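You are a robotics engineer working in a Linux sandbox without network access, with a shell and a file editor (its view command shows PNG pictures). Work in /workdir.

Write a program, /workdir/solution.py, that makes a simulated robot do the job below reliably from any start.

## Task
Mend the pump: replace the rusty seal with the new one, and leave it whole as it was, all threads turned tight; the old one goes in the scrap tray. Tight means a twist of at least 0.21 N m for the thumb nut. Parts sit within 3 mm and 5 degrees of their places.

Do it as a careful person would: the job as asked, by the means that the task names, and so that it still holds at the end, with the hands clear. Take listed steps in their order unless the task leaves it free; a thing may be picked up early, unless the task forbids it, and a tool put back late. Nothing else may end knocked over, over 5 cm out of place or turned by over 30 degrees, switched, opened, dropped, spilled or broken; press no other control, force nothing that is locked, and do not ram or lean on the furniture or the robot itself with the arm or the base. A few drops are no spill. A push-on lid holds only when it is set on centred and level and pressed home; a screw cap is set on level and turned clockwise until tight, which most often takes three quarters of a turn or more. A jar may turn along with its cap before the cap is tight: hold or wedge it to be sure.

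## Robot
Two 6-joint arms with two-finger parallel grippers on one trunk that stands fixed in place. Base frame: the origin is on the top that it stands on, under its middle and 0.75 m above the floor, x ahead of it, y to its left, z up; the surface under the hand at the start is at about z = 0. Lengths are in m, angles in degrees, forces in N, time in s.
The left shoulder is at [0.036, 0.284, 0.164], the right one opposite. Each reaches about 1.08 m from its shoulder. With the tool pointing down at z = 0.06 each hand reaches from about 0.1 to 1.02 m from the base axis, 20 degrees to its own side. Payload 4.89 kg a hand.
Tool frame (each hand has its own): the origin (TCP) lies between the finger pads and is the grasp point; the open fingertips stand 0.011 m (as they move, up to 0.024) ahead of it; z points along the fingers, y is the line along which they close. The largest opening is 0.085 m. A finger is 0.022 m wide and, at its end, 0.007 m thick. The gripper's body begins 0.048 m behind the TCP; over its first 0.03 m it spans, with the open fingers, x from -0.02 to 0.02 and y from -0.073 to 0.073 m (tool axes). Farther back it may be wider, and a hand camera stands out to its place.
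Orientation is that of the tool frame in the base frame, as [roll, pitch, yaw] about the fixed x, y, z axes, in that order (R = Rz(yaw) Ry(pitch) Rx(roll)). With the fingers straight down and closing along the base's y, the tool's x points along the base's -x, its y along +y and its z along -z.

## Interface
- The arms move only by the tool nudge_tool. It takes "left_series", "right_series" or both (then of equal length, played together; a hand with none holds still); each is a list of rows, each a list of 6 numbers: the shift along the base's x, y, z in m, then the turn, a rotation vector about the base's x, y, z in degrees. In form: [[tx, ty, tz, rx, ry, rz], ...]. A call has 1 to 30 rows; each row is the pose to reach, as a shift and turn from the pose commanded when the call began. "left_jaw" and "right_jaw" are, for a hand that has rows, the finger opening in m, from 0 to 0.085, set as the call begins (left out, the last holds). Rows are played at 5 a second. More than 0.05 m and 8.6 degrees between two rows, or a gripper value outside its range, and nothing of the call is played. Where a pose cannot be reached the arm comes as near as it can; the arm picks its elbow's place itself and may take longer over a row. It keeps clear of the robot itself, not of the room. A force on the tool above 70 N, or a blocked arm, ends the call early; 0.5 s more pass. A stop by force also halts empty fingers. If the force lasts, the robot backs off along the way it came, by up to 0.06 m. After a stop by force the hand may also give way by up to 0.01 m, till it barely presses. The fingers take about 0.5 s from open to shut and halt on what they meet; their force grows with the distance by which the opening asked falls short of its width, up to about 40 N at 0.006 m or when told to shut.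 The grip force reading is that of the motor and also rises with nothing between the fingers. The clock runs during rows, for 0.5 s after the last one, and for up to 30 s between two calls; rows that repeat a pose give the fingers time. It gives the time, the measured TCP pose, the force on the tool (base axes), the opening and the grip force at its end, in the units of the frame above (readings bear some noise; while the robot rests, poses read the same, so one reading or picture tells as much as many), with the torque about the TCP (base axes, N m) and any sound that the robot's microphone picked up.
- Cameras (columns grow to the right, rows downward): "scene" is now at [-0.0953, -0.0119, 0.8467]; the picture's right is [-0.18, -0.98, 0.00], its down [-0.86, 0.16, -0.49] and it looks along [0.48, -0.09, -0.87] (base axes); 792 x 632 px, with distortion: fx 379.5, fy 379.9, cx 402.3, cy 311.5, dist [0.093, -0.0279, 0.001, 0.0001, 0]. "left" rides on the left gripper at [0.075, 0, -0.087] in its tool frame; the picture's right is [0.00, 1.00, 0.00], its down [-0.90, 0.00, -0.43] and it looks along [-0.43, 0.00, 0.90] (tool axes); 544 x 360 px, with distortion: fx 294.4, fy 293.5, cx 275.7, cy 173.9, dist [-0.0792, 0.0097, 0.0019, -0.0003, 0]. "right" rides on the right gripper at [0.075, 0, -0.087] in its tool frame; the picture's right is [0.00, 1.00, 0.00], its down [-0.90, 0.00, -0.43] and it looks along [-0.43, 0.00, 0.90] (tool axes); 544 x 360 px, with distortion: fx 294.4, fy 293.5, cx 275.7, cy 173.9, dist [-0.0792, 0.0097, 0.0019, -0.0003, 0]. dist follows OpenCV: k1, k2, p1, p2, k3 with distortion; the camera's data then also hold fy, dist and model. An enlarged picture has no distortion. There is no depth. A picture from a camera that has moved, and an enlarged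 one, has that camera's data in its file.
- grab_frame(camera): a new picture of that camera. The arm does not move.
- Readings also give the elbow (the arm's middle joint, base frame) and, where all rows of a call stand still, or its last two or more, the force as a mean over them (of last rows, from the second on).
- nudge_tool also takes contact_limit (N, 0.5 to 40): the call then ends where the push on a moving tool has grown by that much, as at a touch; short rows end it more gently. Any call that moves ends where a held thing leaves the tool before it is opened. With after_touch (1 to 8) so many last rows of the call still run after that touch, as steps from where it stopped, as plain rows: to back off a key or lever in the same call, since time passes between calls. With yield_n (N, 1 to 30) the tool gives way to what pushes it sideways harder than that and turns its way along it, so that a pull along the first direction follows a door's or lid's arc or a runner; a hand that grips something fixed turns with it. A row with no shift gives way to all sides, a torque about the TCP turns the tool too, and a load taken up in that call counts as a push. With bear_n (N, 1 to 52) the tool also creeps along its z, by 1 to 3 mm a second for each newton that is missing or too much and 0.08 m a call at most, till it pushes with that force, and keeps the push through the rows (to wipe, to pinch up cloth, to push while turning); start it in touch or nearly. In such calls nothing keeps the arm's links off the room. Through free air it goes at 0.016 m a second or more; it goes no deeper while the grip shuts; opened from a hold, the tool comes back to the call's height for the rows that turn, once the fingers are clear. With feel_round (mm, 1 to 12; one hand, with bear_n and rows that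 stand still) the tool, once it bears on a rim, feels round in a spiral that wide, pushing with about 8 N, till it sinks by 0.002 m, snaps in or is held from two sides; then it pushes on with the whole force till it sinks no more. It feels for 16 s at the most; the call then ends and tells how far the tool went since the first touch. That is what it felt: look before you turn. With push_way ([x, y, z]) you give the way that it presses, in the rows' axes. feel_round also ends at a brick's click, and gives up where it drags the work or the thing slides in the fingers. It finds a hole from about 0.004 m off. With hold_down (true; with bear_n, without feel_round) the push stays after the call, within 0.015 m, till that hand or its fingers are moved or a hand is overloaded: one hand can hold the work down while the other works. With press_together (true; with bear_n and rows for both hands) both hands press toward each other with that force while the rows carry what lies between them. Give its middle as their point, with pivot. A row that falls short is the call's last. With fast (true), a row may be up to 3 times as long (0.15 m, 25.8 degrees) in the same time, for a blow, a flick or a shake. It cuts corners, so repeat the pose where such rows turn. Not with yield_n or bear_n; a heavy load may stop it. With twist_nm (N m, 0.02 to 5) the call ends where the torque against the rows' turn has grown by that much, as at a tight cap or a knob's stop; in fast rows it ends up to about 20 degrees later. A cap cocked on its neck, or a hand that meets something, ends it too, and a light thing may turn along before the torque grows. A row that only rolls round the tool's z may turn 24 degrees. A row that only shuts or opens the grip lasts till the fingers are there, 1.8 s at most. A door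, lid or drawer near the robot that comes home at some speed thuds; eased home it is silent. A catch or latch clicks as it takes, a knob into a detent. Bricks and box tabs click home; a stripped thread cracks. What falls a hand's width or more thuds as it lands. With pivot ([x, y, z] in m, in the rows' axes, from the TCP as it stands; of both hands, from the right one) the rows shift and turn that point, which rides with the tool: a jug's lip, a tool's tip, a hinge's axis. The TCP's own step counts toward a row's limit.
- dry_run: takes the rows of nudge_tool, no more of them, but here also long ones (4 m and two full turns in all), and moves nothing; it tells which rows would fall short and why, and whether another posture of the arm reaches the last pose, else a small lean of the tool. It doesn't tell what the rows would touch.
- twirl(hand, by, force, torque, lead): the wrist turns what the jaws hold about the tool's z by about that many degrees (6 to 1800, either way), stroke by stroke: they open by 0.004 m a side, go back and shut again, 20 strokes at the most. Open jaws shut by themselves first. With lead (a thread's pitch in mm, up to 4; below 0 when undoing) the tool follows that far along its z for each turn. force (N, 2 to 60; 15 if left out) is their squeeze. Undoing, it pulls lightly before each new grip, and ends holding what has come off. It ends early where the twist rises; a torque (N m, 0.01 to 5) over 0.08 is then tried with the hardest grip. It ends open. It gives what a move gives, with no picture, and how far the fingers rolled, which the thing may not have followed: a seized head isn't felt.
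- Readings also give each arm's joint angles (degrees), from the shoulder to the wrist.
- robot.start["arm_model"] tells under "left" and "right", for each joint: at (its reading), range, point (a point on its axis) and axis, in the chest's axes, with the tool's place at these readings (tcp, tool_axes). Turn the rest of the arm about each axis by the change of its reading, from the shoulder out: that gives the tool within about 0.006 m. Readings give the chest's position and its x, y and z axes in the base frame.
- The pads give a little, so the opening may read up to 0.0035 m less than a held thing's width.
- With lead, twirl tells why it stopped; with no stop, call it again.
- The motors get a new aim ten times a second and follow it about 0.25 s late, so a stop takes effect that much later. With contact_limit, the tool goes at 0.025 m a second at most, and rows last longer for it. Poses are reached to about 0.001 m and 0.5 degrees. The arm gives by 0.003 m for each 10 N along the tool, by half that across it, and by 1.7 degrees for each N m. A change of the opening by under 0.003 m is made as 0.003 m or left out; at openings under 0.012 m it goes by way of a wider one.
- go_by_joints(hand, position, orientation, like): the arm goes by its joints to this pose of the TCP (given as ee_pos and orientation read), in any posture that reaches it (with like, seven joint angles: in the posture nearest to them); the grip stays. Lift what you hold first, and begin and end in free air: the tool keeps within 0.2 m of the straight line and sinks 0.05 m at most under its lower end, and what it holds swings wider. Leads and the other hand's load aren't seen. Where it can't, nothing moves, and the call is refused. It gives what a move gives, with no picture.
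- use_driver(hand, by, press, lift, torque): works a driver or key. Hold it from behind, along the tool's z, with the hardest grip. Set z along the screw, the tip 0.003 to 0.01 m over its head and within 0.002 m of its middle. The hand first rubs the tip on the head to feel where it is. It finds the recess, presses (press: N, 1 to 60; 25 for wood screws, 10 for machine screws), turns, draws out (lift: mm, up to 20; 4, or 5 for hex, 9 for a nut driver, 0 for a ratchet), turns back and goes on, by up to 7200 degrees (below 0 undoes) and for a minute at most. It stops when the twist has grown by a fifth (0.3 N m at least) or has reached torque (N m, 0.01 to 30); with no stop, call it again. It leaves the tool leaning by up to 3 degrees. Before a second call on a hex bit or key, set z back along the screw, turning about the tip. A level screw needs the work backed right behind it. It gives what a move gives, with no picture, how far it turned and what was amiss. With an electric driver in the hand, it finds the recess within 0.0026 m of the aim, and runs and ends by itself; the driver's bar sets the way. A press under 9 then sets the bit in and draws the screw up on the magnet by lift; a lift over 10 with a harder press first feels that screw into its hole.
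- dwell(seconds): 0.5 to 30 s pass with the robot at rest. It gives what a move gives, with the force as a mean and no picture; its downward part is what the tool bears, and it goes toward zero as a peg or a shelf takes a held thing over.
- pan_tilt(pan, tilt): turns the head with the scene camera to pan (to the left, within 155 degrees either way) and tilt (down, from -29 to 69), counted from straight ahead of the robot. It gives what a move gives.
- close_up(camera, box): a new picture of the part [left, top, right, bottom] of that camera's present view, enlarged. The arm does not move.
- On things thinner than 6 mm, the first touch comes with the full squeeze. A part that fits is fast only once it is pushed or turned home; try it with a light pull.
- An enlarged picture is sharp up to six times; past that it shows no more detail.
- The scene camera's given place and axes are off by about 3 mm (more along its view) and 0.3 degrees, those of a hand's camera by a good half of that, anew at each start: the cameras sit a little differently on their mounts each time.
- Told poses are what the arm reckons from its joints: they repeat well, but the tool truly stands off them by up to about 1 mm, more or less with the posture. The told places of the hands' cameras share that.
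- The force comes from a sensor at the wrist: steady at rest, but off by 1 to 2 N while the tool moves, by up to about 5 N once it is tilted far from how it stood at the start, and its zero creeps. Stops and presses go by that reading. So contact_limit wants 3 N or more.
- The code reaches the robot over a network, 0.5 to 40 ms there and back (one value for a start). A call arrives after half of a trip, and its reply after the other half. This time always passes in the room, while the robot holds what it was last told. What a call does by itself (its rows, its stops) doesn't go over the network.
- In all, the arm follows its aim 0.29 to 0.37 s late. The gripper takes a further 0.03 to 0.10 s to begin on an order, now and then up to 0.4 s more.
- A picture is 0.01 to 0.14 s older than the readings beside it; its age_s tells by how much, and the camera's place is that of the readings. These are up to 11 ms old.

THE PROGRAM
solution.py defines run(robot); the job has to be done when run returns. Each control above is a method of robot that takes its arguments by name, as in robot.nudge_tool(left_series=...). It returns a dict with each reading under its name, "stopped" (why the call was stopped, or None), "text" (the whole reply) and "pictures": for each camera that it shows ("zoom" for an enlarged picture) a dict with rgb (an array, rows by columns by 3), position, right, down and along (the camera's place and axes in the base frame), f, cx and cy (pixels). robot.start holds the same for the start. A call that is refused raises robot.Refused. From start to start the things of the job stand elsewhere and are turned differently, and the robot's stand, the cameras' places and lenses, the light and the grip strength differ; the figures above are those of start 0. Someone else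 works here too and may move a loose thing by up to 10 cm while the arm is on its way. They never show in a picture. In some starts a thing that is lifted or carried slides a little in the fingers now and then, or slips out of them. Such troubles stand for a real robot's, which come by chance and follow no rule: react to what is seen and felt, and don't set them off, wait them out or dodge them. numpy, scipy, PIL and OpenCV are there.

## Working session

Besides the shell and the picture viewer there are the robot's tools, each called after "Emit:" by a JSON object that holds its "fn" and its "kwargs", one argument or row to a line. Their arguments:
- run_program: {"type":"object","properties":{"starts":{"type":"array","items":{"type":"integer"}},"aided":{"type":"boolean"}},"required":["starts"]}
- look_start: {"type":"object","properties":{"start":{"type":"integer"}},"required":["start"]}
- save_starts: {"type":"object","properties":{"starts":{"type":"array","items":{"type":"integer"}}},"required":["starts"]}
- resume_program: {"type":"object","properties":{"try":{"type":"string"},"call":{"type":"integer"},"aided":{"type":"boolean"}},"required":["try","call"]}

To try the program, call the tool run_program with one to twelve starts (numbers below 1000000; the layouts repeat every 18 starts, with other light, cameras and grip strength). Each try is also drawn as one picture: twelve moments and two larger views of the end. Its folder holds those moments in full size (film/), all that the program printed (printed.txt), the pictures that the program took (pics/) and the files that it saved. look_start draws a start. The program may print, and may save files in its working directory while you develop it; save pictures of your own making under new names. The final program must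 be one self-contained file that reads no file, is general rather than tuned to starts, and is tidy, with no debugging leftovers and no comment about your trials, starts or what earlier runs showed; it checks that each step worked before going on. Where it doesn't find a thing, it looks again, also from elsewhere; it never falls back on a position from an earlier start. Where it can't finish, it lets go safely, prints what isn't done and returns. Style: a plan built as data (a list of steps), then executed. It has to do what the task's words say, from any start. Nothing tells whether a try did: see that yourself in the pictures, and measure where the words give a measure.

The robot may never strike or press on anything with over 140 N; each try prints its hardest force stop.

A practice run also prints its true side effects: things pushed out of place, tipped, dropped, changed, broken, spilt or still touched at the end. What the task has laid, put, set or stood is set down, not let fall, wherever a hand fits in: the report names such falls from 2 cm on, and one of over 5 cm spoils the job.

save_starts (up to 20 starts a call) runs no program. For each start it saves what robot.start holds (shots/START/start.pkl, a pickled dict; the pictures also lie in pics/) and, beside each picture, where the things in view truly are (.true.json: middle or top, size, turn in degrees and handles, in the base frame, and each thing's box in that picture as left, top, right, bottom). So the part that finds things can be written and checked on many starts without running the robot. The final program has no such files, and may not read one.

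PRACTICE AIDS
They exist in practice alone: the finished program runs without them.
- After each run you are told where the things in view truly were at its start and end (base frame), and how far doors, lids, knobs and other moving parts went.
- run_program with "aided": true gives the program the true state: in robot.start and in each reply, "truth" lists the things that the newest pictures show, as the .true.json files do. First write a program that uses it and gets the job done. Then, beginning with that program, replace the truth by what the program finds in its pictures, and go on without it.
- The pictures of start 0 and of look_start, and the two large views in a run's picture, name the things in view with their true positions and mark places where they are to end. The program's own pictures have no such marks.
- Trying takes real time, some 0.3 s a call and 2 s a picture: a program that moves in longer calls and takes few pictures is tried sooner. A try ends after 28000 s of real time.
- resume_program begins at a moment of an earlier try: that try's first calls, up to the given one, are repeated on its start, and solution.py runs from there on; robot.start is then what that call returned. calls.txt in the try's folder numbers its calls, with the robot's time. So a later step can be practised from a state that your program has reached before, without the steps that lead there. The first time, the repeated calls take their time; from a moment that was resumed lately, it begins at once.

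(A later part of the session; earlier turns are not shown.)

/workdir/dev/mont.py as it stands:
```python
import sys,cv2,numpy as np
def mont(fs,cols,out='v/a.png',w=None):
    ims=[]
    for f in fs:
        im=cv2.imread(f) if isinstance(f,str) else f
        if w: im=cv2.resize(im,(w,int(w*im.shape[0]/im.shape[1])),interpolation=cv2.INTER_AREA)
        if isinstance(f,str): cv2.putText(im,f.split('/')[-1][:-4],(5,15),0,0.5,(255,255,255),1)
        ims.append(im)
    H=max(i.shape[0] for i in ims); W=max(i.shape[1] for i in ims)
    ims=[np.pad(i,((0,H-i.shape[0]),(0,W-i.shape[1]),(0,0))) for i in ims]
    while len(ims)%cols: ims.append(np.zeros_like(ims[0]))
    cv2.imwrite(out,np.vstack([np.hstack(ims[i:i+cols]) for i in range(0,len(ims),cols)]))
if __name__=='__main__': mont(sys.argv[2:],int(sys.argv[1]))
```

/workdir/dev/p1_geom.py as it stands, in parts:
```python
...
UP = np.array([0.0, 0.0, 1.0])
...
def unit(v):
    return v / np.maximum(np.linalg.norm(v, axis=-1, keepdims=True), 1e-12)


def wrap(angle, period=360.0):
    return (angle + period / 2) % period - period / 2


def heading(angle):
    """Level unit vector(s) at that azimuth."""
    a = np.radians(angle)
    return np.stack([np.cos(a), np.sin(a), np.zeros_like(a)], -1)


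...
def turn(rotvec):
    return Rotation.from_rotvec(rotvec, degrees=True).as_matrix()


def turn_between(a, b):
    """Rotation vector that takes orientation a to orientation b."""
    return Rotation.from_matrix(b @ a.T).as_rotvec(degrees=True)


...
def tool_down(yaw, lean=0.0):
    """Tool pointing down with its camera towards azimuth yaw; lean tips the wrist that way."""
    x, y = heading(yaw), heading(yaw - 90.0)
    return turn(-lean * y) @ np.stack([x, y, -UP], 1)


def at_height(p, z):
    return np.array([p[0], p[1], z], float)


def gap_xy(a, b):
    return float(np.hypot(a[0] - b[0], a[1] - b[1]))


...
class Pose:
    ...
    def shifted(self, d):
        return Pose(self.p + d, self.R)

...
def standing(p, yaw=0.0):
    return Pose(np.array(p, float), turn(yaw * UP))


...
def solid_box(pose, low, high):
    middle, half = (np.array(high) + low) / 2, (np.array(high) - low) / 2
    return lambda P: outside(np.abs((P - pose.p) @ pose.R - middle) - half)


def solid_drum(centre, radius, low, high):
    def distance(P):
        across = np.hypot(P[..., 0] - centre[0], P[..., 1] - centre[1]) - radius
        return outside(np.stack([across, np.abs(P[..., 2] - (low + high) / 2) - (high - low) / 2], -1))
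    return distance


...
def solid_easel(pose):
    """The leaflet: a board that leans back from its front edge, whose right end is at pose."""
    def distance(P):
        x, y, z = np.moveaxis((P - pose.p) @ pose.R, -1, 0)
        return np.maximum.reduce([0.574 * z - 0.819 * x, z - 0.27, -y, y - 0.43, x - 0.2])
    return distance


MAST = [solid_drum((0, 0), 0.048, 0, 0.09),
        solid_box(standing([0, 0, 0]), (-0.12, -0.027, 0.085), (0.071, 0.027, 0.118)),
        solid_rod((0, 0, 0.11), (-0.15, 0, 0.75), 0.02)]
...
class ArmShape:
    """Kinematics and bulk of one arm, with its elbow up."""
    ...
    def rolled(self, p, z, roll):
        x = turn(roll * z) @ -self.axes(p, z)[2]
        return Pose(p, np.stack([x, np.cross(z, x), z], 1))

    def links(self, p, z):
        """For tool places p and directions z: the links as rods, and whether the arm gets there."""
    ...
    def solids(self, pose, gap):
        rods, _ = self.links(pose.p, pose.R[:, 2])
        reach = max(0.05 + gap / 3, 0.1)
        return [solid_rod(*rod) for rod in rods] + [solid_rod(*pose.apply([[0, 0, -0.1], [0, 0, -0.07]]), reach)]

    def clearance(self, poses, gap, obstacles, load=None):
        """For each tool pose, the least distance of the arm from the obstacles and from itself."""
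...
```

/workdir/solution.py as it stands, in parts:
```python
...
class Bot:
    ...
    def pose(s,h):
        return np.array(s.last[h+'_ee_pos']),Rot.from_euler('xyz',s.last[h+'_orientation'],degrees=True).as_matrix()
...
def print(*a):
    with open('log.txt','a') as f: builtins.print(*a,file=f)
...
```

View /workdir/v/a.png

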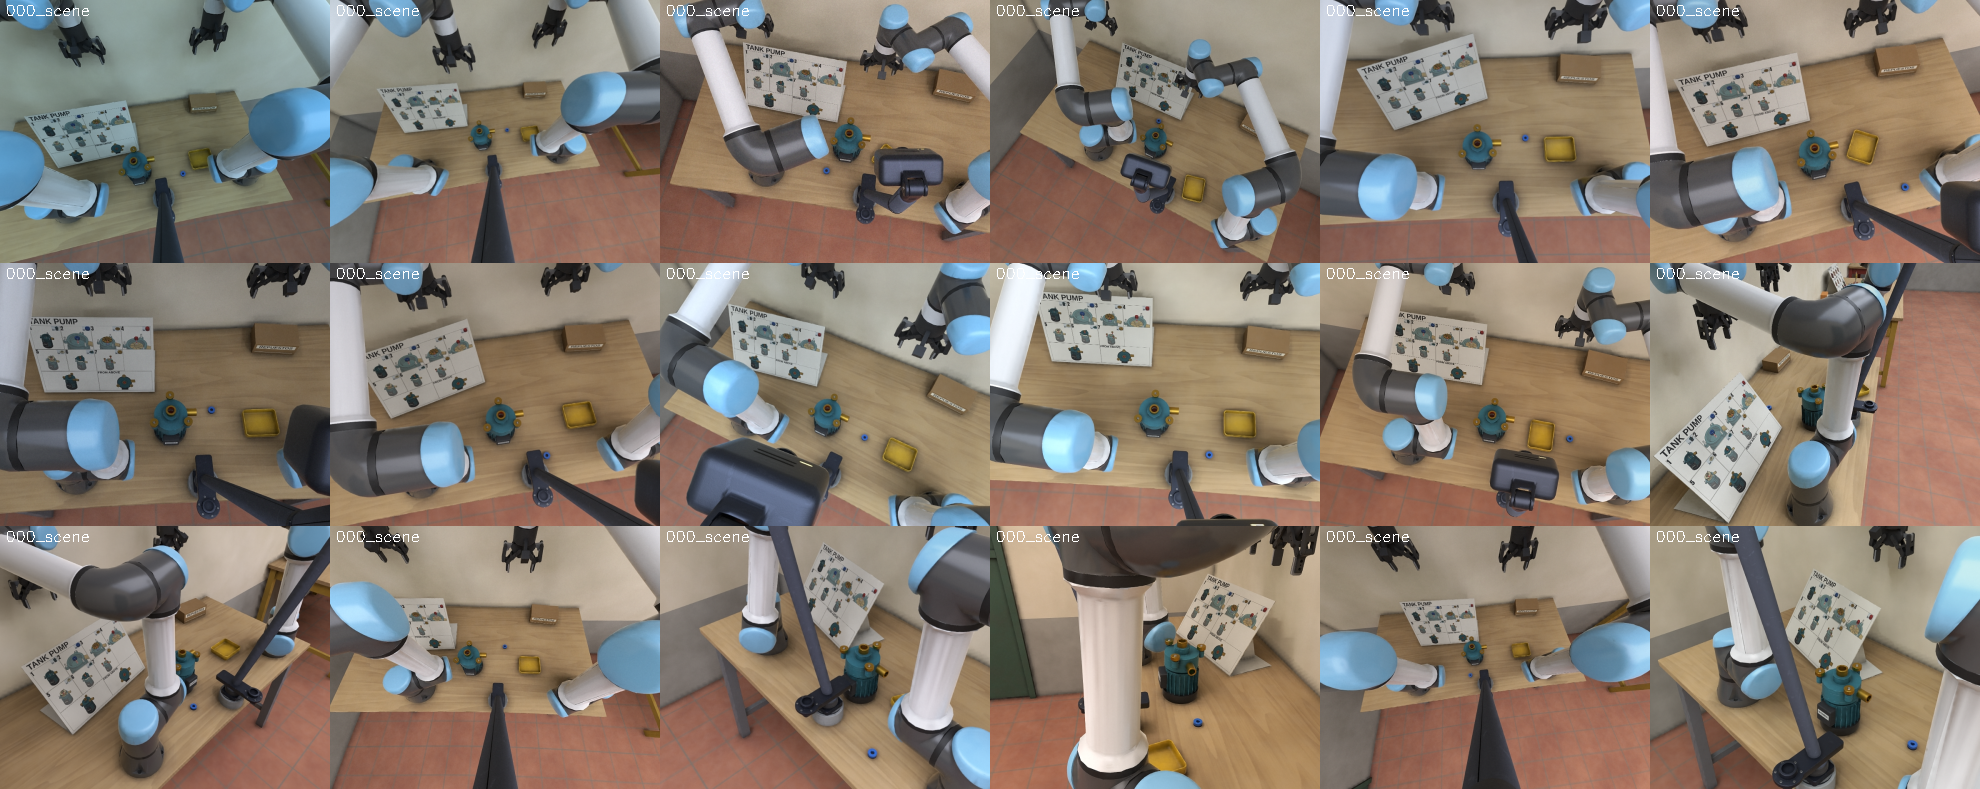

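```bash
cd /workdir; cat > dev/p3_hand.py <<'E'


# ---------------------------------------------------------------- moving a hand

ROLL_LIMIT = 168.0


class Hand:
    """One arm with its gripper. It keeps track of the pose that it was last told to hold."""

    def __init__(self, robot, side):
        self.robot, self.side = robot, side
        self.shape = ArmShape(robot.start, side)
        self.read(robot.start)
        self.aim, self.jaw = self.pose, 0.085

    def read(self, reply):
        def reading(name):
            return np.array(reply[f"{self.side}_{name}"], float)
        self.pose = Pose(reading("ee_pos"), Rotation.from_euler("xyz", reading("orientation"), degrees=True).as_matrix())
        self.force, self.torque = reading("ft_force"), reading("ft_torque")
        self.gap, self.squeeze = float(reading("finger_gap")), float(reading("finger_force"))
        self.stopped = reply.get("stopped")

    @property
    def roll(self):
        return self.shape.roll(self.aim)

    def play(self, rows, jaw=None, **options):
        """Play one call's rows; returns why it stopped early, or None."""
        rows = np.array(rows, float)
        if jaw is not None:
            self.jaw = options[f"{self.side}_jaw"] = float(jaw)
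        self.read(self.robot.nudge_tool(**{f"{self.side}_series": rows.round(6).tolist()}, **options))
        self.aim = self.pose if self.stopped else Pose(self.aim.p + rows[-1, :3], turn(rows[-1, 3:]) @ self.aim.R)
        return self.stopped

    def follow(self, poses, jaw=None, **options):
        """Go through the poses, one a row, in as few calls as it takes."""
        poses = list(poses)
        while poses:
            rows = []
            while poses and len(rows) < 30:
                rotation = turn_between(self.aim.R, poses[0].R)
                if rows and np.linalg.norm(rotation) > 165:
                    break
                rows.append(np.r_[poses.pop(0).p - self.aim.p, rotation])
            if self.play(rows, jaw, **options):
                break
            jaw = None
        return self.stopped

    def line(self, start, goal, step=0.04):
        """Poses along the straight way, with the wrist rolling the way that keeps it within its range."""
        z0, z1 = start.R[:, 2], goal.R[:, 2]
        roll0, roll1 = self.shape.roll(start), self.shape.roll(goal)
        count = int(np.ceil(max(np.linalg.norm(goal.p - start.p) / step, abs(roll1 - roll0) / 8.0, 1)))
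        while True:
            poses = [self.shape.rolled(start.p + t * (goal.p - start.p), unit(z0 + t * (z1 - z0)),
                                       roll0 + t * (roll1 - roll0)) for t in np.arange(1, count + 1) / count]
            if max(np.linalg.norm(turn_between(a.R, b.R)) for a, b in zip([start] + poses, poses)) < 8.4:
                return poses
            count += 1 + count // 8

    def move(self, goal, jaw=None, step=0.04, rest=0, **options):
        return self.follow(self.line(self.aim, goal, step) + [goal] * rest, jaw, **options)

    def shift(self, d, jaw=None, step=0.04, rest=0, **options):
        return self.move(self.aim.shifted(np.asarray(d, float)), jaw, step, rest, **options)

    def spin(self, angle, advance=0.0, jaw=None, pause=0, rest=0, rate=23.0, **options):
        """Roll by that angle about the tool's z, while going that far along it."""
        z, count = self.aim.R[:, 2], max(int(np.ceil(abs(angle) / rate)), 1)
        steps = np.r_[np.zeros(pause), np.arange(1, count + 1) / count, np.ones(rest)]
        return self.play([np.r_[z * advance, z * angle] * t for t in steps], jaw, **options)

    def set_jaw(self, jaw):
        return self.play([np.zeros(6)], jaw)
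E
cat > dev/harness.py <<'E'


# ================= development harness (not part of the final program)
import pickle as _pickle, time as _time, traceback as _tb, builtins as _bi
def note(*a):
    with open('log.txt', 'a') as f: _bi.print(*a, file=f)
def _things(o):
    t = o.get('truth')
    return (t['things'] if isinstance(t, dict) else t) or []
class _Spy:
    def __init__(s, robot):
        s._r = robot; s.start = robot.start; s.Refused = robot.Refused; s.n = 0; s.pics = 0; s.truth = []; s.last = robot.start
        s._keep('start', {}, robot.start)
    def _keep(s, name, k, o):
        o = dict(o)
        if o.get('pictures'):
            o['pictures'] = {c: {a: b for a, b in p.items() if a != 'rgb'} for c, p in o['pictures'].items()}
        with open('replies.pkl', 'ab') as f: _pickle.dump((name, k, o), f)
    def __getattr__(s, name):
        fn = getattr(s._r, name)
        def call(**k):
            t = _time.time()
            try: o = fn(**k)
            except s.Refused as e:
                note('  REFUSED', name, e); s._keep(name, k, {'refused': str(e)}); raise
            s.n += 1; s._keep(name, k, o)
            if 'time' in o: s.last = o
            if name in ('close_up', 'grab_frame'):
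                s.pics += 1; s.truth = _things(o)
                note('  #%d picture %d %s %s' % (s.n, s.pics, name, k))
            elif name != 'dry_run':
                h = k.get('hand') or ('left' if 'left_series' in k else 'right')
                rows = k.get(h + '_series', [])
                extra = {a: b for a, b in k.items() if 'series' not in a}
                snd = [l for l in o['text'].split('\n') if 'sound' in l or 'hear' in l]
                note('  #%d t=%.0f(%.0fs) %s %s n=%d %s | p %s o %s F %s T %s gap %s %s q6 %s%s%s' % (s.n, o['time'], _time.time() - t, h[0], name[:5], len(rows), extra, o[h + '_ee_pos'], o[h + '_orientation'], o[h + '_ft_force'], o[h + '_ft_torque'], o[h + '_finger_gap'], o[h + '_finger_force'], o[h + '_joint angles'][6], ' STOP ' + o['stopped'][:110] if o['stopped'] else '', ' ' + str(snd) if snd else ''))
            return o
        return call
_plain_run = run
def run(robot):
    try: _plain_run(_Spy(robot))
    except Exception:
        note(_tb.format_exc()); _bi.print(_tb.format_exc()[-600:])
E
cat > dev/e6.py <<'E'

def pump_solids(c):
    P=standing(at_height(c,0))
    return [solid_drum(c,0.065,0,0.125),solid_drum(c,0.053,0,0.165),solid_drum(c,0.026,0,0.2),
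      solid_box(P,(-0.071,-0.028,0.04),(0,0.028,0.11)),solid_box(P,(0,-0.087,0.12),(0.035,0,0.15))]+[solid_drum(c+0.062*heading(a),0.015,0.135,0.18) for a in (0.,120.,240.)]
def run(robot):
    L,R=Hand(robot,'left'),Hand(robot,'right'); T={}
    def pic(box=None):
        o=robot.close_up(camera='right',box=box) if box else robot.grab_frame(camera='right')
        for x in robot.truth: T[x['name']]=x
        s=[x for x in robot.truth if x['name']=='new seal']
        if s: note('    seal',s[0]['centre'],s[0]['yaw'],s[0].get('tilt'),'err',((R.pose.p-R.aim.p)*1000).round(2),turn_between(R.aim.R,R.pose.R).round(2))
    L.move(L.shape.rolled(np.array([0.33,0.70,0.48]),-UP,60.))
    for k,roll in enumerate((45,135,-45,-135)):
        if k==0: R.move(R.shape.rolled(np.array([0.25,-0.03,0.43]),-UP,roll),rest=1)
        else: R.spin(roll-R.roll,rest=1)
        pic()
    c=np.array(T['pump cover']['centre'])-[0.009,0,0]; c[2]=0
    for z,roll in ((0.25,-150),(0.25,-30),(0.25,90),(0.31,150),(0.31,30),(0.31,-90)):
        R.move(R.shape.rolled(at_height(c,z),-UP,R.roll)); R.spin(roll-R.roll,rest=1)
        pic([90,10,460,300] if z<0.3 else [130,20,420,240])
    o=robot.dry_run(right_series=[[0,0,0.05,0,0,0],[-0.15,-0.1,-0.2,0,0,0],[1.5,0,0,0,0,0]]); note(o.keys(),o['text'])
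    o=robot.dry_run(right_series=[[0,0,0.05,0,0,0]]); note(o['text'],o.get('stopped'))
    # weigh
    R.move(Pose(at_height(c,0.25),tool_down(180.)),jaw=0.05); R.move(Pose(at_height(c,0.205),tool_down(180.)),rest=1); pic([170,130,380,320])
    R.set_jaw(0)
    for i in range(4): R.shift([0,0,0.003],rest=1)
    pic([170,130,380,320])
    R.shift([0,0,-0.012],step=0.003); R.set_jaw(0.05); R.move(Pose(at_height(c,0.3),tool_down(180.)))
    obs=MAST+pump_solids(c)+L.shape.solids(L.aim,0.085)
    Lf=T['leaflet']; obs.append(solid_easel(standing(at_height(Lf['centre'],0),Lf['yaw']+90)*standing([-0.0965,-0.21,0])))
    tr=T['scrap tray']; obs.append(solid_box(standing(at_height(tr['centre'],0),tr['yaw']),(-0.06,-0.05,0),(0.06,0.05,0.028)))
    R.move(Pose(at_height(tr['centre'],0.3),tool_down(180.))); R.move(Pose(at_height(tr['centre'],0.16),tool_down(180.)),rest=1) if gap_xy(tr['centre'],c)>0.22 and gap_xy(tr['centre'],[0,0])>0.25 else None; pic(); R.move(Pose(at_height(R.aim.p,0.3),R.aim.R))
    spots=[c+[0.25,-0.15,0],c+[0.2,-0.25,0],c+[0.28,-0.22,0],c+[0.2,-0.13,0]]
    for spot in spots:
        for attempt in range(2):
            s=np.array(T['new seal']['centre']); c_=[]
            for lean in (0,10,20):
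                for y in np.arange(0,360,10.):
                    Rr=tool_down(y,lean); g=Pose(at_height(s,0.008)-Rr[:,2]*0.018,Rr)
                    cl=R.shape.clearance([g.shifted(h*UP) for h in (0,0.03,0.06,0.1,0.15,0.2,0.27)],0.045,obs).min()
                    if abs(R.shape.roll(g))<160: c_.append((min(cl,0.015)-lean*0.0004-abs(wrap(y-180))*1e-6,cl,y,lean,g))
            _,cl,y,lean,g=max(c_,key=lambda t:t[0]); note('grasp',cl,y,lean)
            if cl<0.008: return
            R.move(Pose(at_height(g.p,0.3),g.R),jaw=0.045); 
            if attempt==0: R.move(g.shifted(0.15*UP),rest=1,contact_limit=None) if False else R.move(g.shifted(0.15*UP),rest=1); pic()
            R.move(g.shifted(0.05*UP),rest=1); pic([170,40,380,240])
            if gap_xy(s,T['new seal']['centre'])<0.003: break
            note('MOVED'); R.move(Pose(at_height(g.p,0.3),g.R))
        R.move(g,rest=1); pic([190,160,360,300]); R.set_jaw(0); pic([190,160,360,300])
        R.move(Pose(at_height(g.p,0.3),g.R)); pic([190,160,360,300])
        R.move(Pose(at_height(c,0.28),tool_down(180.,lean)),rest=1); pic([190,160,360,300])
        R.move(Pose(at_height(spot,0.28),tool_down(180.,lean)))
        R.move(Pose(at_height(spot,g.p[2]+0.012),tool_down(180.,lean)),rest=1); pic([190,160,360,300])
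        if R.gap<0.01:
            note('LOST'); R.move(Pose(at_height(spot,0.3),R.aim.R),jaw=0.085)
            R.move(R.shape.rolled(np.array([0.25,-0.03,0.43]),-UP,45.),rest=1); pic(); R.spin(-180,rest=1); pic()
            continue
        R.shift([0,0,-0.02],step=0.002,contact_limit=4); R.set_jaw(0.045); R.shift([0,0,0.05],rest=1); pic([170,40,380,240])
        R.move(Pose(at_height(spot,0.3),R.aim.R))
E
cat dev/p1_geom.py dev/p3_hand.py dev/e6.py dev/harness.py > solution.py
python3 - <<'E'
import pickle,json
exec(open('/workdir/dev/p1_geom.py').read())
d=pickle.load(open('/workdir/shots/0/start.pkl','rb'))
A=ArmShape(d,'left'); P=A.rolled(np.array([0.33,0.70,0.48]),-UP,60.); print(A.base,P.yaw,[ (np.round(r[0],3),np.round(r[1],3)) for r in A.links(P.p,-UP)[0]])
B=ArmShape(d,'right')
for c in ([0.145,0.15],[0.195,0.15],[0.145,0.1]):
  ps=[B.rolled(at_height(np.r_[c,0]+0.062*heading(120.),0.19),-UP,r) for r in np.arange(-170,171,10.)]
  print(B.clearance(ps,0.036,MAST+A.solids(P,0.085)).min())
for c in ([0.145,0.0],[0.195,0.05],[0.145,0.05]):
  ps=[B.rolled(at_height(np.r_[c,0]+0.062*heading(240.),0.19),-UP,r) for r in np.arange(-170,171,10.)]
  print(B.clearance(ps,0.036,MAST+A.solids(P,0.085)).min())
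E
```

```text
[0.06  0.42  0.164] -173.80728483693719 [(array([0.06 , 0.42 , 0.014]), array([0.06 , 0.42 , 0.174])), (array([0.06 , 0.42 , 0.164]), array([0.197, 0.359, 0.164])), (array([0.186, 0.364, 0.164]), array([0.146, 0.274, 0.577])), (array([0.02 , 0.329, 0.577]), array([0.157, 0.269, 0.577])), (array([0.02 , 0.329, 0.577]), array([0.173, 0.66 , 0.722])), (array([0.162, 0.665, 0.722]), array([0.29 , 0.609, 0.722])), (array([0.282, 0.59 , 0.722]), array([0.33 , 0.7  , 0.722])), (array([0.33 , 0.7  , 0.742]), array([0.33 , 0.7  , 0.662]))]
-0.005505190137899622
-0.01764621615775306
0.041332994880246575
0.04288447737523802
0.0826361957029133
0.03444384543981937
```

```bash
cd /workdir; python3 - <<'E'
import pickle,json
exec(open('/workdir/dev/p1_geom.py').read())
d=pickle.load(open('/workdir/shots/0/start.pkl','rb'))
A=ArmShape(d,'left');B=ArmShape(d,'right')
ps=[B.rolled(at_height(np.r_[c,0]+0.062*heading(120.),z),-UP,r) for r in np.arange(-170,171,20.) for c in ([0.145,0.15],[0.195,0.15]) for z in (0.19,0.3)]
ps2=[B.rolled(np.array([0.088,0.171,z]),-UP,r) for r in np.arange(-170,171,10.) for z in (0.026,0.1,0.2,0.3)]
for z in (0.36,0.45):
 for x in (0.1,0.2,0.3,0.4):
  for y in (0.7,0.8,0.9):
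    P=A.rolled(np.array([x,y,z]),-UP,60.); S=A.solids(P,0.085)
    print(x,y,z,round(B.clearance(ps,0.036,S).min(),3),round(B.clearance(ps2,0.036,S).reshape(-1,4).min(1).max(),3),A.links(P.p,-UP)[0][3][0].round(2))
E
```

```text
0.1 0.7 0.36 -0.096 -0.042 [0.14 0.2  0.52]
0.1 0.8 0.36 -0.012 0.019 [0.09 0.29 0.57]
0.1 0.9 0.36 0.08 0.034 [0.07 0.39 0.59]
0.2 0.7 0.36 -0.09 -0.057 [0.06 0.22 0.54]
0.2 0.8 0.36 0.003 0.034 [0.06 0.31 0.57]
0.2 0.9 0.36 0.062 0.034 [0.06 0.41 0.59]
0.3 0.7 0.36 -0.071 -0.023 [0.01 0.28 0.56]
0.3 0.8 0.36 -0.002 0.034 [0.04 0.36 0.58]
0.3 0.9 0.36 0.048 0.034 [0.07 0.45 0.59]
0.4 0.7 0.36 -0.042 0.022 [0.02 0.36 0.58]
0.4 0.8 0.36 0.006 0.034 [0.06 0.42 0.59]
0.4 0.9 0.36 0.038 0.034 [0.09 0.5  0.58]
0.1 0.7 0.45 -0.074 -0.033 [0.13 0.22 0.53]
0.1 0.8 0.45 0.006 0.034 [0.09 0.31 0.57]
0.1 0.9 0.45 0.088 0.034 [0.06 0.4  0.59]
0.2 0.7 0.45 -0.069 -0.035 [0.06 0.24 0.55]
0.2 0.8 0.45 0.013 0.034 [0.06 0.33 0.58]
0.2 0.9 0.45 0.068 0.034 [0.06 0.42 0.59]
0.3 0.7 0.45 -0.056 -0.005 [0.02 0.3  0.57]
0.3 0.8 0.45 0.006 0.034 [0.05 0.37 0.59]
0.3 0.9 0.45 0.052 0.034 [0.07 0.46 0.59]
0.4 0.7 0.45 -0.034 0.034 [0.03 0.37 0.59]
0.4 0.8 0.45 0.01 0.034 [0.07 0.43 0.59]
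0.4 0.9 0.45 0.042 0.034 [0.1  0.51 0.58]
```

```bash
cd /workdir; python3 - <<'E'
import sys,pickle,numpy as np,cv2
sys.path.insert(0,'dev'); from lib0 import ray,on_plane
from mont import mont
ims=[]
for s in (1,2):
    p=pickle.load(open(f'shots/{s}/start.pkl','rb'))['pictures']['scene']; im=p['rgb'][:,:,::-1].copy()
    K=np.array([[p['f'],0,p['cx']],[0,p.get('fy',p['f']),p['cy']],[0,0,1]]); Rm=np.array([p['right'],p['down'],p['along']])
    for y in (0.9,1.1,1.3,1.5,1.7):
        P=np.array([[x,y,-0.75] for x in np.arange(-0.8,0.6,0.05)]); Q=(P-p['position'])@Rm.T
        uv=cv2.projectPoints(Q,np.zeros(3),np.zeros(3),K,np.array(p['dist'],float))[0][:,0]
        for u in uv:
            if abs(u).max()<2000: cv2.circle(im,tuple(u.astype(int).tolist()),2,(0,255,0),-1)
        cv2.putText(im,str(y),tuple(uv[18].astype(int).tolist()),0,0.5,(0,0,0),1)
    ims.append(im)
mont(ims,2)
E
```

```text
(no output)
```

View /workdir/v/a.png

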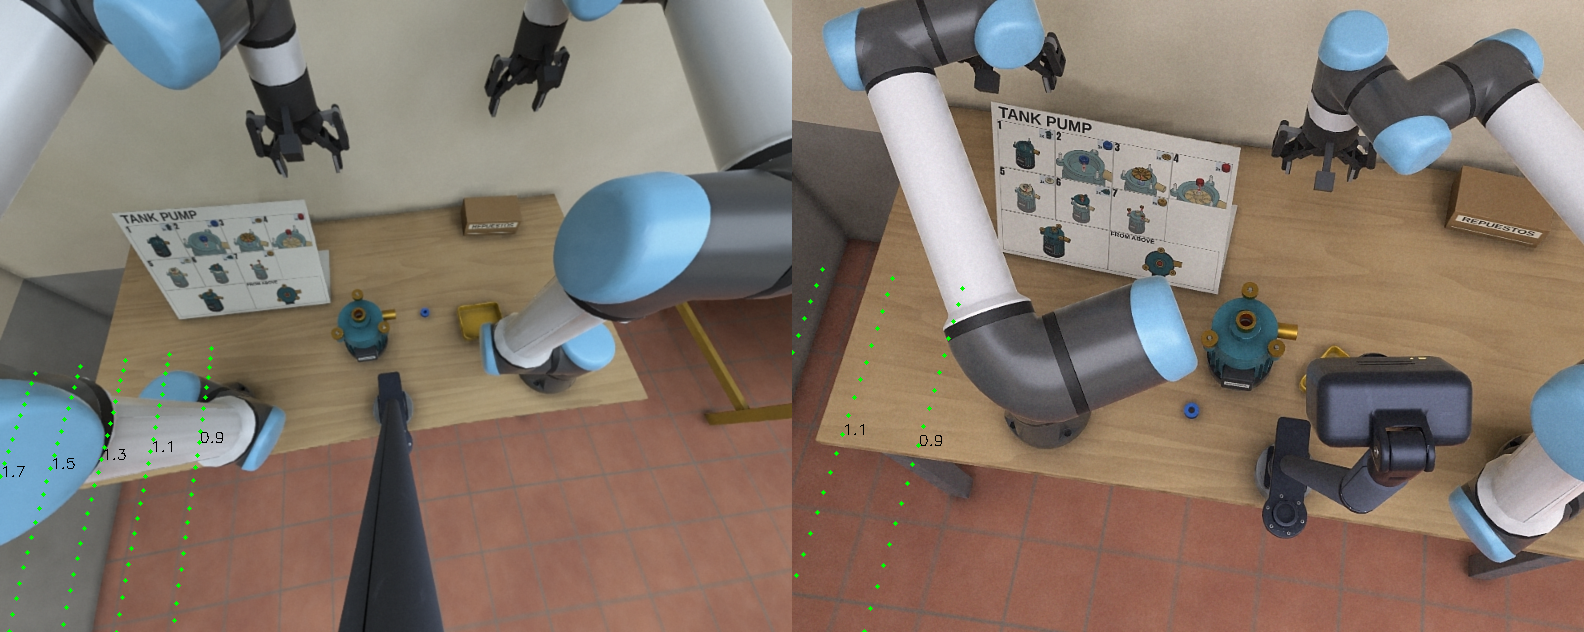

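```bash
cd /workdir; sed -i 's/np.array(\[0.33,0.70,0.48\])/np.array([0.2,0.9,0.45])/' dev/e6.py; cat dev/p1_geom.py dev/p3_hand.py dev/e6.py dev/harness.py > solution.py; python3 -c "import solution"
```

```text
(no output)
```

Emit:
{"fn": "run_program", "kwargs": {
  "starts": [18,19,20,21,22,23,25,29,30,32,33,34],
  "aided": true
}}

```text
start 18: the program ran to its end; ended at 138 s after 129 calls; force stops 0; side effects: none; picture: runs/009_start18/film.png
truly, at the start (base frame, m): new seal middle [0.097, -0.118, 0.006], turned -12.0 degrees; pump cover middle [0.154, 0.1, 0.176], turned -90.0 degrees; thumb nut middle [0.207, 0.1, 0.169], turned -90.0 degrees; thumb nut middle [0.114, 0.154, 0.169], turned -90.0 degrees; thumb nut middle [0.114, 0.046, 0.169], turned -90.0 degrees; spares box middle [0.505, -0.34, 0.035], turned -96.0 degrees; leaflet middle [0.357, 0.308, 0.133], turned -88.0 degrees
truly, at the end (base frame, m): new seal middle [0.345, -0.03, 0.006], turned 9.0 degrees; pump cover middle [0.154, 0.1, 0.176], turned -90.0 degrees; thumb nut middle [0.207, 0.1, 0.169], turned -90.0 degrees; thumb nut middle [0.114, 0.154, 0.169], turned -90.0 degrees; thumb nut middle [0.114, 0.046, 0.169], turned -90.0 degrees; spare pump motor middle [0.146, 0.089, 0.09], turned -90.0 degrees; leaflet middle [0.357, 0.308, 0.133], turned -88.0 degrees; scrap tray middle [0.155, -0.23, 0.014], turned -90.0 degrees; spares box middle [0.505, -0.34, 0.035], turned -96.0 degrees

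start 19: the program ran to its end; ended at 144 s after 129 calls; force stops 0; side effects: none; picture: runs/009_start19/film.png
truly, at the start (base frame, m): new seal middle [0.258, -0.127, 0.006], turned 113.0 degrees; pump cover middle [0.204, 0.05, 0.176], turned -90.0 degrees; shaft cap middle [0.195, 0.05, 0.165], turned -90.0 degrees; thumb nut middle [0.257, 0.05, 0.169], turned -90.0 degrees; thumb nut middle [0.164, 0.104, 0.169], turned -90.0 degrees; thumb nut middle [0.164, -0.004, 0.169], turned -90.0 degrees; pump scrap top [0.205, -0.28, 0.004], turned -90.0 degrees; spares box middle [0.555, -0.39, 0.035], turned -96.0 degrees; leaflet middle [0.43, 0.355, 0.133], turned -91.0 degrees; spare pump motor middle [0.196, 0.039, 0.09], turned -90.0 degrees; scrap tray middle [0.205, -0.28, 0.014], turned -90.0 degrees
truly, at the end (base frame, m): new seal middle [0.395, -0.08, 0.006], turned 112.0 degrees; pump cover middle [0.204, 0.05, 0.176], turned -90.0 degrees; shaft cap middle [0.195, 0.05, 0.165], turned -90.0 degrees; thumb nut middle [0.257, 0.05, 0.169], turned -90.0 degrees; thumb nut middle [0.164, 0.104, 0.169], turned -90.0 degrees; thumb nut middle [0.164, -0.004, 0.169], turned -90.0 degrees; pump scrap top [0.205, -0.28, 0.004], turned -90.0 degrees; spare pump motor middle [0.196, 0.039, 0.09], turned -90.0 degrees; scrap tray middle [0.205, -0.28, 0.014], turned -90.0 degrees; spares box middle [0.555, -0.39, 0.035], turned -96.0 degrees

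start 20: the program ran to its end; ended at 139 s after 128 calls; force stops 0; side effects: none; picture: runs/009_start20/film.png
truly, at the start (base frame, m): new seal middle [0.088, 0.171, 0.006], turned -123.0 degrees; diffuser plate middle [0.195, 0.1, 0.158], turned -90.0 degrees; pump cover middle [0.204, 0.1, 0.176], turned -90.0 degrees; shaft cap middle [0.195, 0.1, 0.165], turned -90.0 degrees; thumb nut middle [0.257, 0.1, 0.169], turned -90.0 degrees; thumb nut middle [0.164, 0.154, 0.169], turned -90.0 degrees; thumb nut middle [0.164, 0.046, 0.169], turned -90.0 degrees; leaflet middle [0.422, 0.36, 0.133], turned -94.0 degrees
truly, at the end (base frame, m): new seal middle [0.395, -0.03, 0.006], turned -122.0 degrees; diffuser plate middle [0.195, 0.1, 0.158], turned -90.0 degrees; pump cover middle [0.204, 0.1, 0.176], turned -90.0 degrees; shaft cap middle [0.195, 0.1, 0.165], turned -90.0 degrees; thumb nut middle [0.257, 0.1, 0.169], turned -90.0 degrees; thumb nut middle [0.164, 0.154, 0.169], turned -90.0 degrees; thumb nut middle [0.164, 0.046, 0.169], turned -90.0 degrees; spare pump motor middle [0.196, 0.089, 0.09], turned -90.0 degrees; scrap tray middle [0.167, -0.083, 0.014], turned -124.0 degrees; spares box middle [0.555, -0.34, 0.035], turned -96.0 degrees; leaflet middle [0.422, 0.36, 0.133], turned -94.0 degrees

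start 21: the program ran to its end; ended at 142 s after 128 calls; force stops 0; side effects: none; picture: runs/009_start21/film.png
truly, at the start (base frame, m): new seal middle [0.344, 0.208, 0.006], turned 106.0 degrees; pump cover middle [0.204, 0.15, 0.176], turned -90.0 degrees; thumb nut middle [0.257, 0.15, 0.169], turned -90.0 degrees; thumb nut middle [0.164, 0.204, 0.169], turned -90.0 degrees; thumb nut middle [0.164, 0.096, 0.169], turned -90.0 degrees; pump scrap top [0.089, -0.119, 0.004], turned 14.0 degrees; leaflet middle [0.5, 0.313, 0.133], turned -89.0 degrees
truly, at the end (base frame, m): new seal middle [0.395, 0.02, 0.006], turned 123.0 degrees; pump cover middle [0.204, 0.15, 0.176], turned -90.0 degrees; thumb nut middle [0.257, 0.15, 0.169], turned -90.0 degrees; thumb nut middle [0.164, 0.204, 0.169], turned -90.0 degrees; thumb nut middle [0.164, 0.096, 0.169], turned -90.0 degrees; pump scrap top [0.089, -0.119, 0.004], turned 14.0 degrees; spare pump motor middle [0.196, 0.139, 0.09], turned -90.0 degrees; leaflet middle [0.5, 0.313, 0.133], turned -89.0 degrees; spares box middle [0.555, -0.29, 0.035], turned -96.0 degrees; scrap tray middle [0.089, -0.119, 0.014], turned 14.0 degrees

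start 22: the program ran to its end; ended at 143 s after 129 calls; force stops 0; side effects: none; picture: runs/009_start22/film.png
truly, at the start (base frame, m): new seal middle [0.258, -0.096, 0.006], turned 155.0 degrees; diffuser plate middle [0.195, 0.1, 0.158], turned -90.0 degrees; pump cover middle [0.204, 0.1, 0.176], turned -90.0 degrees; shaft cap middle [0.195, 0.1, 0.165], turned -90.0 degrees; thumb nut middle [0.257, 0.1, 0.169], turned -90.0 degrees; thumb nut middle [0.164, 0.154, 0.169], turned -90.0 degrees; thumb nut middle [0.164, 0.046, 0.169], turned -90.0 degrees; pump scrap top [0.205, -0.23, 0.004], turned -90.0 degrees; spares box middle [0.555, -0.34, 0.035], turned -96.0 degrees; leaflet middle [0.466, 0.287, 0.133], turned -71.0 degrees
truly, at the end (base frame, m): new seal middle [0.395, -0.03, 0.006], turned 157.0 degrees; diffuser plate middle [0.195, 0.1, 0.158], turned -90.0 degrees; pump cover middle [0.204, 0.1, 0.176], turned -90.0 degrees; shaft cap middle [0.195, 0.1, 0.165], turned -90.0 degrees; thumb nut middle [0.257, 0.1, 0.169], turned -90.0 degrees; thumb nut middle [0.164, 0.154, 0.169], turned -90.0 degrees; thumb nut middle [0.164, 0.046, 0.169], turned -90.0 degrees; pump scrap top [0.205, -0.23, 0.004], turned -90.0 degrees; spare pump motor middle [0.196, 0.089, 0.09], turned -90.0 degrees; leaflet middle [0.466, 0.287, 0.133], turned -71.0 degrees; scrap tray middle [0.205, -0.23, 0.014], turned -90.0 degrees; spares box middle [0.555, -0.34, 0.035], turned -96.0 degrees

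start 23: the program ran to its end; ended at 164 s after 131 calls; force stops 0; side effects: none; picture: runs/009_start23/film.png
truly, at the start (base frame, m): new seal middle [0.031, -0.206, 0.006], turned -1.0 degrees; diffuser plate middle [0.195, 0.1, 0.158], turned -90.0 degrees; pump cover middle [0.204, 0.1, 0.176], turned -90.0 degrees; shaft cap middle [0.195, 0.1, 0.165], turned -90.0 degrees; thumb nut middle [0.257, 0.1, 0.169], turned -90.0 degrees; thumb nut middle [0.164, 0.154, 0.169], turned -90.0 degrees; thumb nut middle [0.164, 0.046, 0.169], turned -90.0 degrees; leaflet middle [0.467, 0.293, 0.133], turned -88.0 degrees; spares box middle [0.555, -0.34, 0.035], turned -96.0 degrees
truly, at the end (base frame, m): new seal middle [0.031, -0.206, 0.006], turned -1.0 degrees; diffuser plate middle [0.195, 0.1, 0.158], turned -90.0 degrees; pump cover middle [0.204, 0.1, 0.176], turned -90.0 degrees; shaft cap middle [0.195, 0.1, 0.165], turned -90.0 degrees; thumb nut middle [0.257, 0.1, 0.169], turned -90.0 degrees; thumb nut middle [0.164, 0.154, 0.169], turned -90.0 degrees; thumb nut middle [0.164, 0.046, 0.169], turned -90.0 degrees; pump scrap top [0.215, -0.095, 0.004], turned -32.0 degrees; spare pump motor middle [0.196, 0.089, 0.09], turned -90.0 degrees

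start 25: the program ran to its end; ended at 141 s after 129 calls; force stops 1, the hardest at 70 N; side effects: none; picture: runs/009_start25/film.png
truly, at the start (base frame, m): new seal middle [0.064, -0.064, 0.006], turned 81.0 degrees; pump cover middle [0.204, 0.1, 0.176], turned -90.0 degrees; thumb nut middle [0.257, 0.1, 0.169], turned -90.0 degrees; thumb nut middle [0.164, 0.154, 0.169], turned -90.0 degrees; spares box middle [0.555, -0.34, 0.035], turned -96.0 degrees; leaflet middle [0.46, 0.359, 0.133], turned -75.0 degrees
truly, at the end (base frame, m): new seal middle [0.394, -0.03, 0.006], turned -23.0 degrees; pump cover middle [0.204, 0.1, 0.176], turned -90.0 degrees; thumb nut middle [0.257, 0.1, 0.169], turned -90.0 degrees; thumb nut middle [0.164, 0.154, 0.169], turned -90.0 degrees; thumb nut middle [0.164, 0.046, 0.169], turned -90.0 degrees; pump scrap top [0.205, -0.23, 0.004], turned -90.0 degrees; spare pump motor middle [0.196, 0.089, 0.09], turned -90.0 degrees; scrap tray middle [0.205, -0.23, 0.014], turned -90.0 degrees; spares box middle [0.555, -0.34, 0.035], turned -96.0 degrees; leaflet middle [0.46, 0.359, 0.133], turned -75.0 degrees

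start 29: the program ran to its end; ended at 147 s after 128 calls; force stops 0; side effects: none; picture: runs/009_start29/film.png
truly, at the start (base frame, m): new seal middle [0.385, 0.012, 0.006], turned 63.0 degrees; pump cover middle [0.154, 0.05, 0.176], turned -90.0 degrees; shaft cap middle [0.145, 0.05, 0.165], turned -90.0 degrees; thumb nut middle [0.207, 0.05, 0.169], turned -90.0 degrees; thumb nut middle [0.114, 0.104, 0.169], turned -90.0 degrees; thumb nut middle [0.114, -0.004, 0.169], turned -90.0 degrees; pump scrap top [0.003, -0.227, 0.004], turned 42.0 degrees; leaflet middle [0.374, 0.328, 0.133], turned -91.0 degrees
truly, at the end (base frame, m): new seal middle [0.344, -0.08, 0.006], turned 67.0 degrees; pump cover middle [0.154, 0.05, 0.176], turned -90.0 degrees; shaft cap middle [0.145, 0.05, 0.165], turned -90.0 degrees; thumb nut middle [0.207, 0.05, 0.169], turned -90.0 degrees; thumb nut middle [0.114, 0.104, 0.169], turned -90.0 degrees; thumb nut middle [0.114, -0.004, 0.169], turned -90.0 degrees; pump scrap top [0.003, -0.227, 0.004], turned 42.0 degrees; spare pump motor middle [0.146, 0.039, 0.09], turned -90.0 degrees; spares box middle [0.505, -0.39, 0.035], turned -96.0 degrees

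start 30: the program ran to its end; ended at 156 s after 132 calls; force stops 0; side effects: none; picture: runs/009_start30/film.png
truly, at the start (base frame, m): new seal middle [0.075, 0.145, 0.006], turned 147.0 degrees; pump cover middle [0.204, 0.1, 0.176], turned -90.0 degrees; thumb nut middle [0.164, 0.154, 0.169], turned -90.0 degrees; thumb nut middle [0.164, 0.046, 0.169], turned -90.0 degrees; pump scrap top [0.205, -0.23, 0.004], turned -90.0 degrees; leaflet middle [0.432, 0.371, 0.133], turned -78.0 degrees
truly, at the end (base frame, m): new seal middle [0.164, 0.276, 0.012], turned -127.0 degrees; pump cover middle [0.204, 0.1, 0.176], turned -90.0 degrees; shaft cap middle [0.195, 0.1, 0.165], turned -90.0 degrees; thumb nut middle [0.257, 0.1, 0.169], turned -90.0 degrees; thumb nut middle [0.164, 0.154, 0.169], turned -90.0 degrees; thumb nut middle [0.164, 0.046, 0.169], turned -90.0 degrees; pump scrap top [0.205, -0.23, 0.004], turned -90.0 degrees

start 32: the program ran to its end; ended at 160 s after 131 calls; force stops 0; side effects: none; picture: runs/009_start32/film.png
truly, at the start (base frame, m): new seal middle [-0.002, -0.194, 0.006], turned -136.0 degrees; pump cover middle [0.154, 0.0, 0.176], turned -90.0 degrees; thumb nut middle [0.207, 0.0, 0.169], turned -90.0 degrees; thumb nut middle [0.114, 0.054, 0.169], turned -90.0 degrees; thumb nut middle [0.114, -0.054, 0.169], turned -90.0 degrees; spares box middle [0.505, -0.44, 0.035], turned -96.0 degrees
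truly, at the end (base frame, m): new seal middle [-0.002, -0.194, 0.006], turned -136.0 degrees; diffuser plate middle [0.145, 0.0, 0.158], turned -90.0 degrees; pump cover middle [0.154, 0.0, 0.176], turned -90.0 degrees; shaft cap middle [0.145, 0.0, 0.165], turned -90.0 degrees; thumb nut middle [0.207, 0.0, 0.169], turned -90.0 degrees; thumb nut middle [0.114, 0.054, 0.169], turned -90.0 degrees; thumb nut middle [0.114, -0.054, 0.169], turned -90.0 degrees; pump scrap top [0.205, -0.174, 0.004], turned 66.0 degrees; spare pump motor middle [0.146, -0.011, 0.09], turned -90.0 degrees

start 33: the program ran to its end; ended at 141 s after 128 calls; force stops 0; side effects: none; picture: runs/009_start33/film.png
truly, at the start (base frame, m): new seal middle [0.216, -0.006, 0.006], turned 140.0 degrees; pump cover middle [0.204, 0.15, 0.176], turned -90.0 degrees; shaft cap middle [0.195, 0.15, 0.165], turned -90.0 degrees; thumb nut middle [0.257, 0.15, 0.169], turned -90.0 degrees; thumb nut middle [0.164, 0.204, 0.169], turned -90.0 degrees; thumb nut middle [0.164, 0.096, 0.169], turned -90.0 degrees; pump scrap top [0.077, -0.146, 0.004], turned -166.0 degrees; leaflet middle [0.427, 0.461, 0.133], turned -73.0 degrees; spares box middle [0.555, -0.29, 0.035], turned -96.0 degrees
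truly, at the end (base frame, m): new seal middle [0.395, 0.02, 0.006], turned -180.0 degrees; pump cover middle [0.204, 0.15, 0.176], turned -90.0 degrees; shaft cap middle [0.195, 0.15, 0.165], turned -90.0 degrees; thumb nut middle [0.257, 0.15, 0.169], turned -90.0 degrees; thumb nut middle [0.164, 0.204, 0.169], turned -90.0 degrees; thumb nut middle [0.164, 0.096, 0.169], turned -90.0 degrees; pump scrap top [0.077, -0.146, 0.004], turned -166.0 degrees; spare pump motor middle [0.196, 0.139, 0.09], turned -90.0 degrees; spares box middle [0.555, -0.29, 0.035], turned -96.0 degrees

start 34: the program ran to its end; ended at 150 s after 129 calls; force stops 0; side effects: none; picture: runs/009_start34/film.png
truly, at the start (base frame, m): new seal middle [0.072, 0.093, 0.006], turned 169.0 degrees; diffuser plate middle [0.195, 0.05, 0.158], turned -90.0 degrees; pump cover middle [0.204, 0.05, 0.176], turned -90.0 degrees; shaft cap middle [0.195, 0.05, 0.165], turned -90.0 degrees; thumb nut middle [0.257, 0.05, 0.169], turned -90.0 degrees; thumb nut middle [0.164, 0.104, 0.169], turned -90.0 degrees; thumb nut middle [0.164, -0.004, 0.169], turned -90.0 degrees; pump scrap top [0.205, -0.28, 0.004], turned -90.0 degrees; leaflet middle [0.423, 0.215, 0.133], turned -92.0 degrees
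truly, at the end (base frame, m): new seal middle [0.394, -0.08, 0.006], turned -118.0 degrees; diffuser plate middle [0.195, 0.05, 0.158], turned -90.0 degrees; pump cover middle [0.204, 0.05, 0.176], turned -90.0 degrees; shaft cap middle [0.195, 0.05, 0.165], turned -90.0 degrees; thumb nut middle [0.257, 0.05, 0.169], turned -90.0 degrees; thumb nut middle [0.164, 0.104, 0.169], turned -90.0 degrees; thumb nut middle [0.164, -0.004, 0.169], turned -90.0 degrees; pump scrap top [0.205, -0.28, 0.004], turned -90.0 degrees; spare pump motor middle [0.196, 0.039, 0.09], turned -90.0 degrees; leaflet middle [0.423, 0.215, 0.133], turned -92.0 degrees; scrap tray middle [0.205, -0.28, 0.014], turned -90.0 degrees; spares box middle [0.555, -0.39, 0.035], turned -96.0 degrees
```

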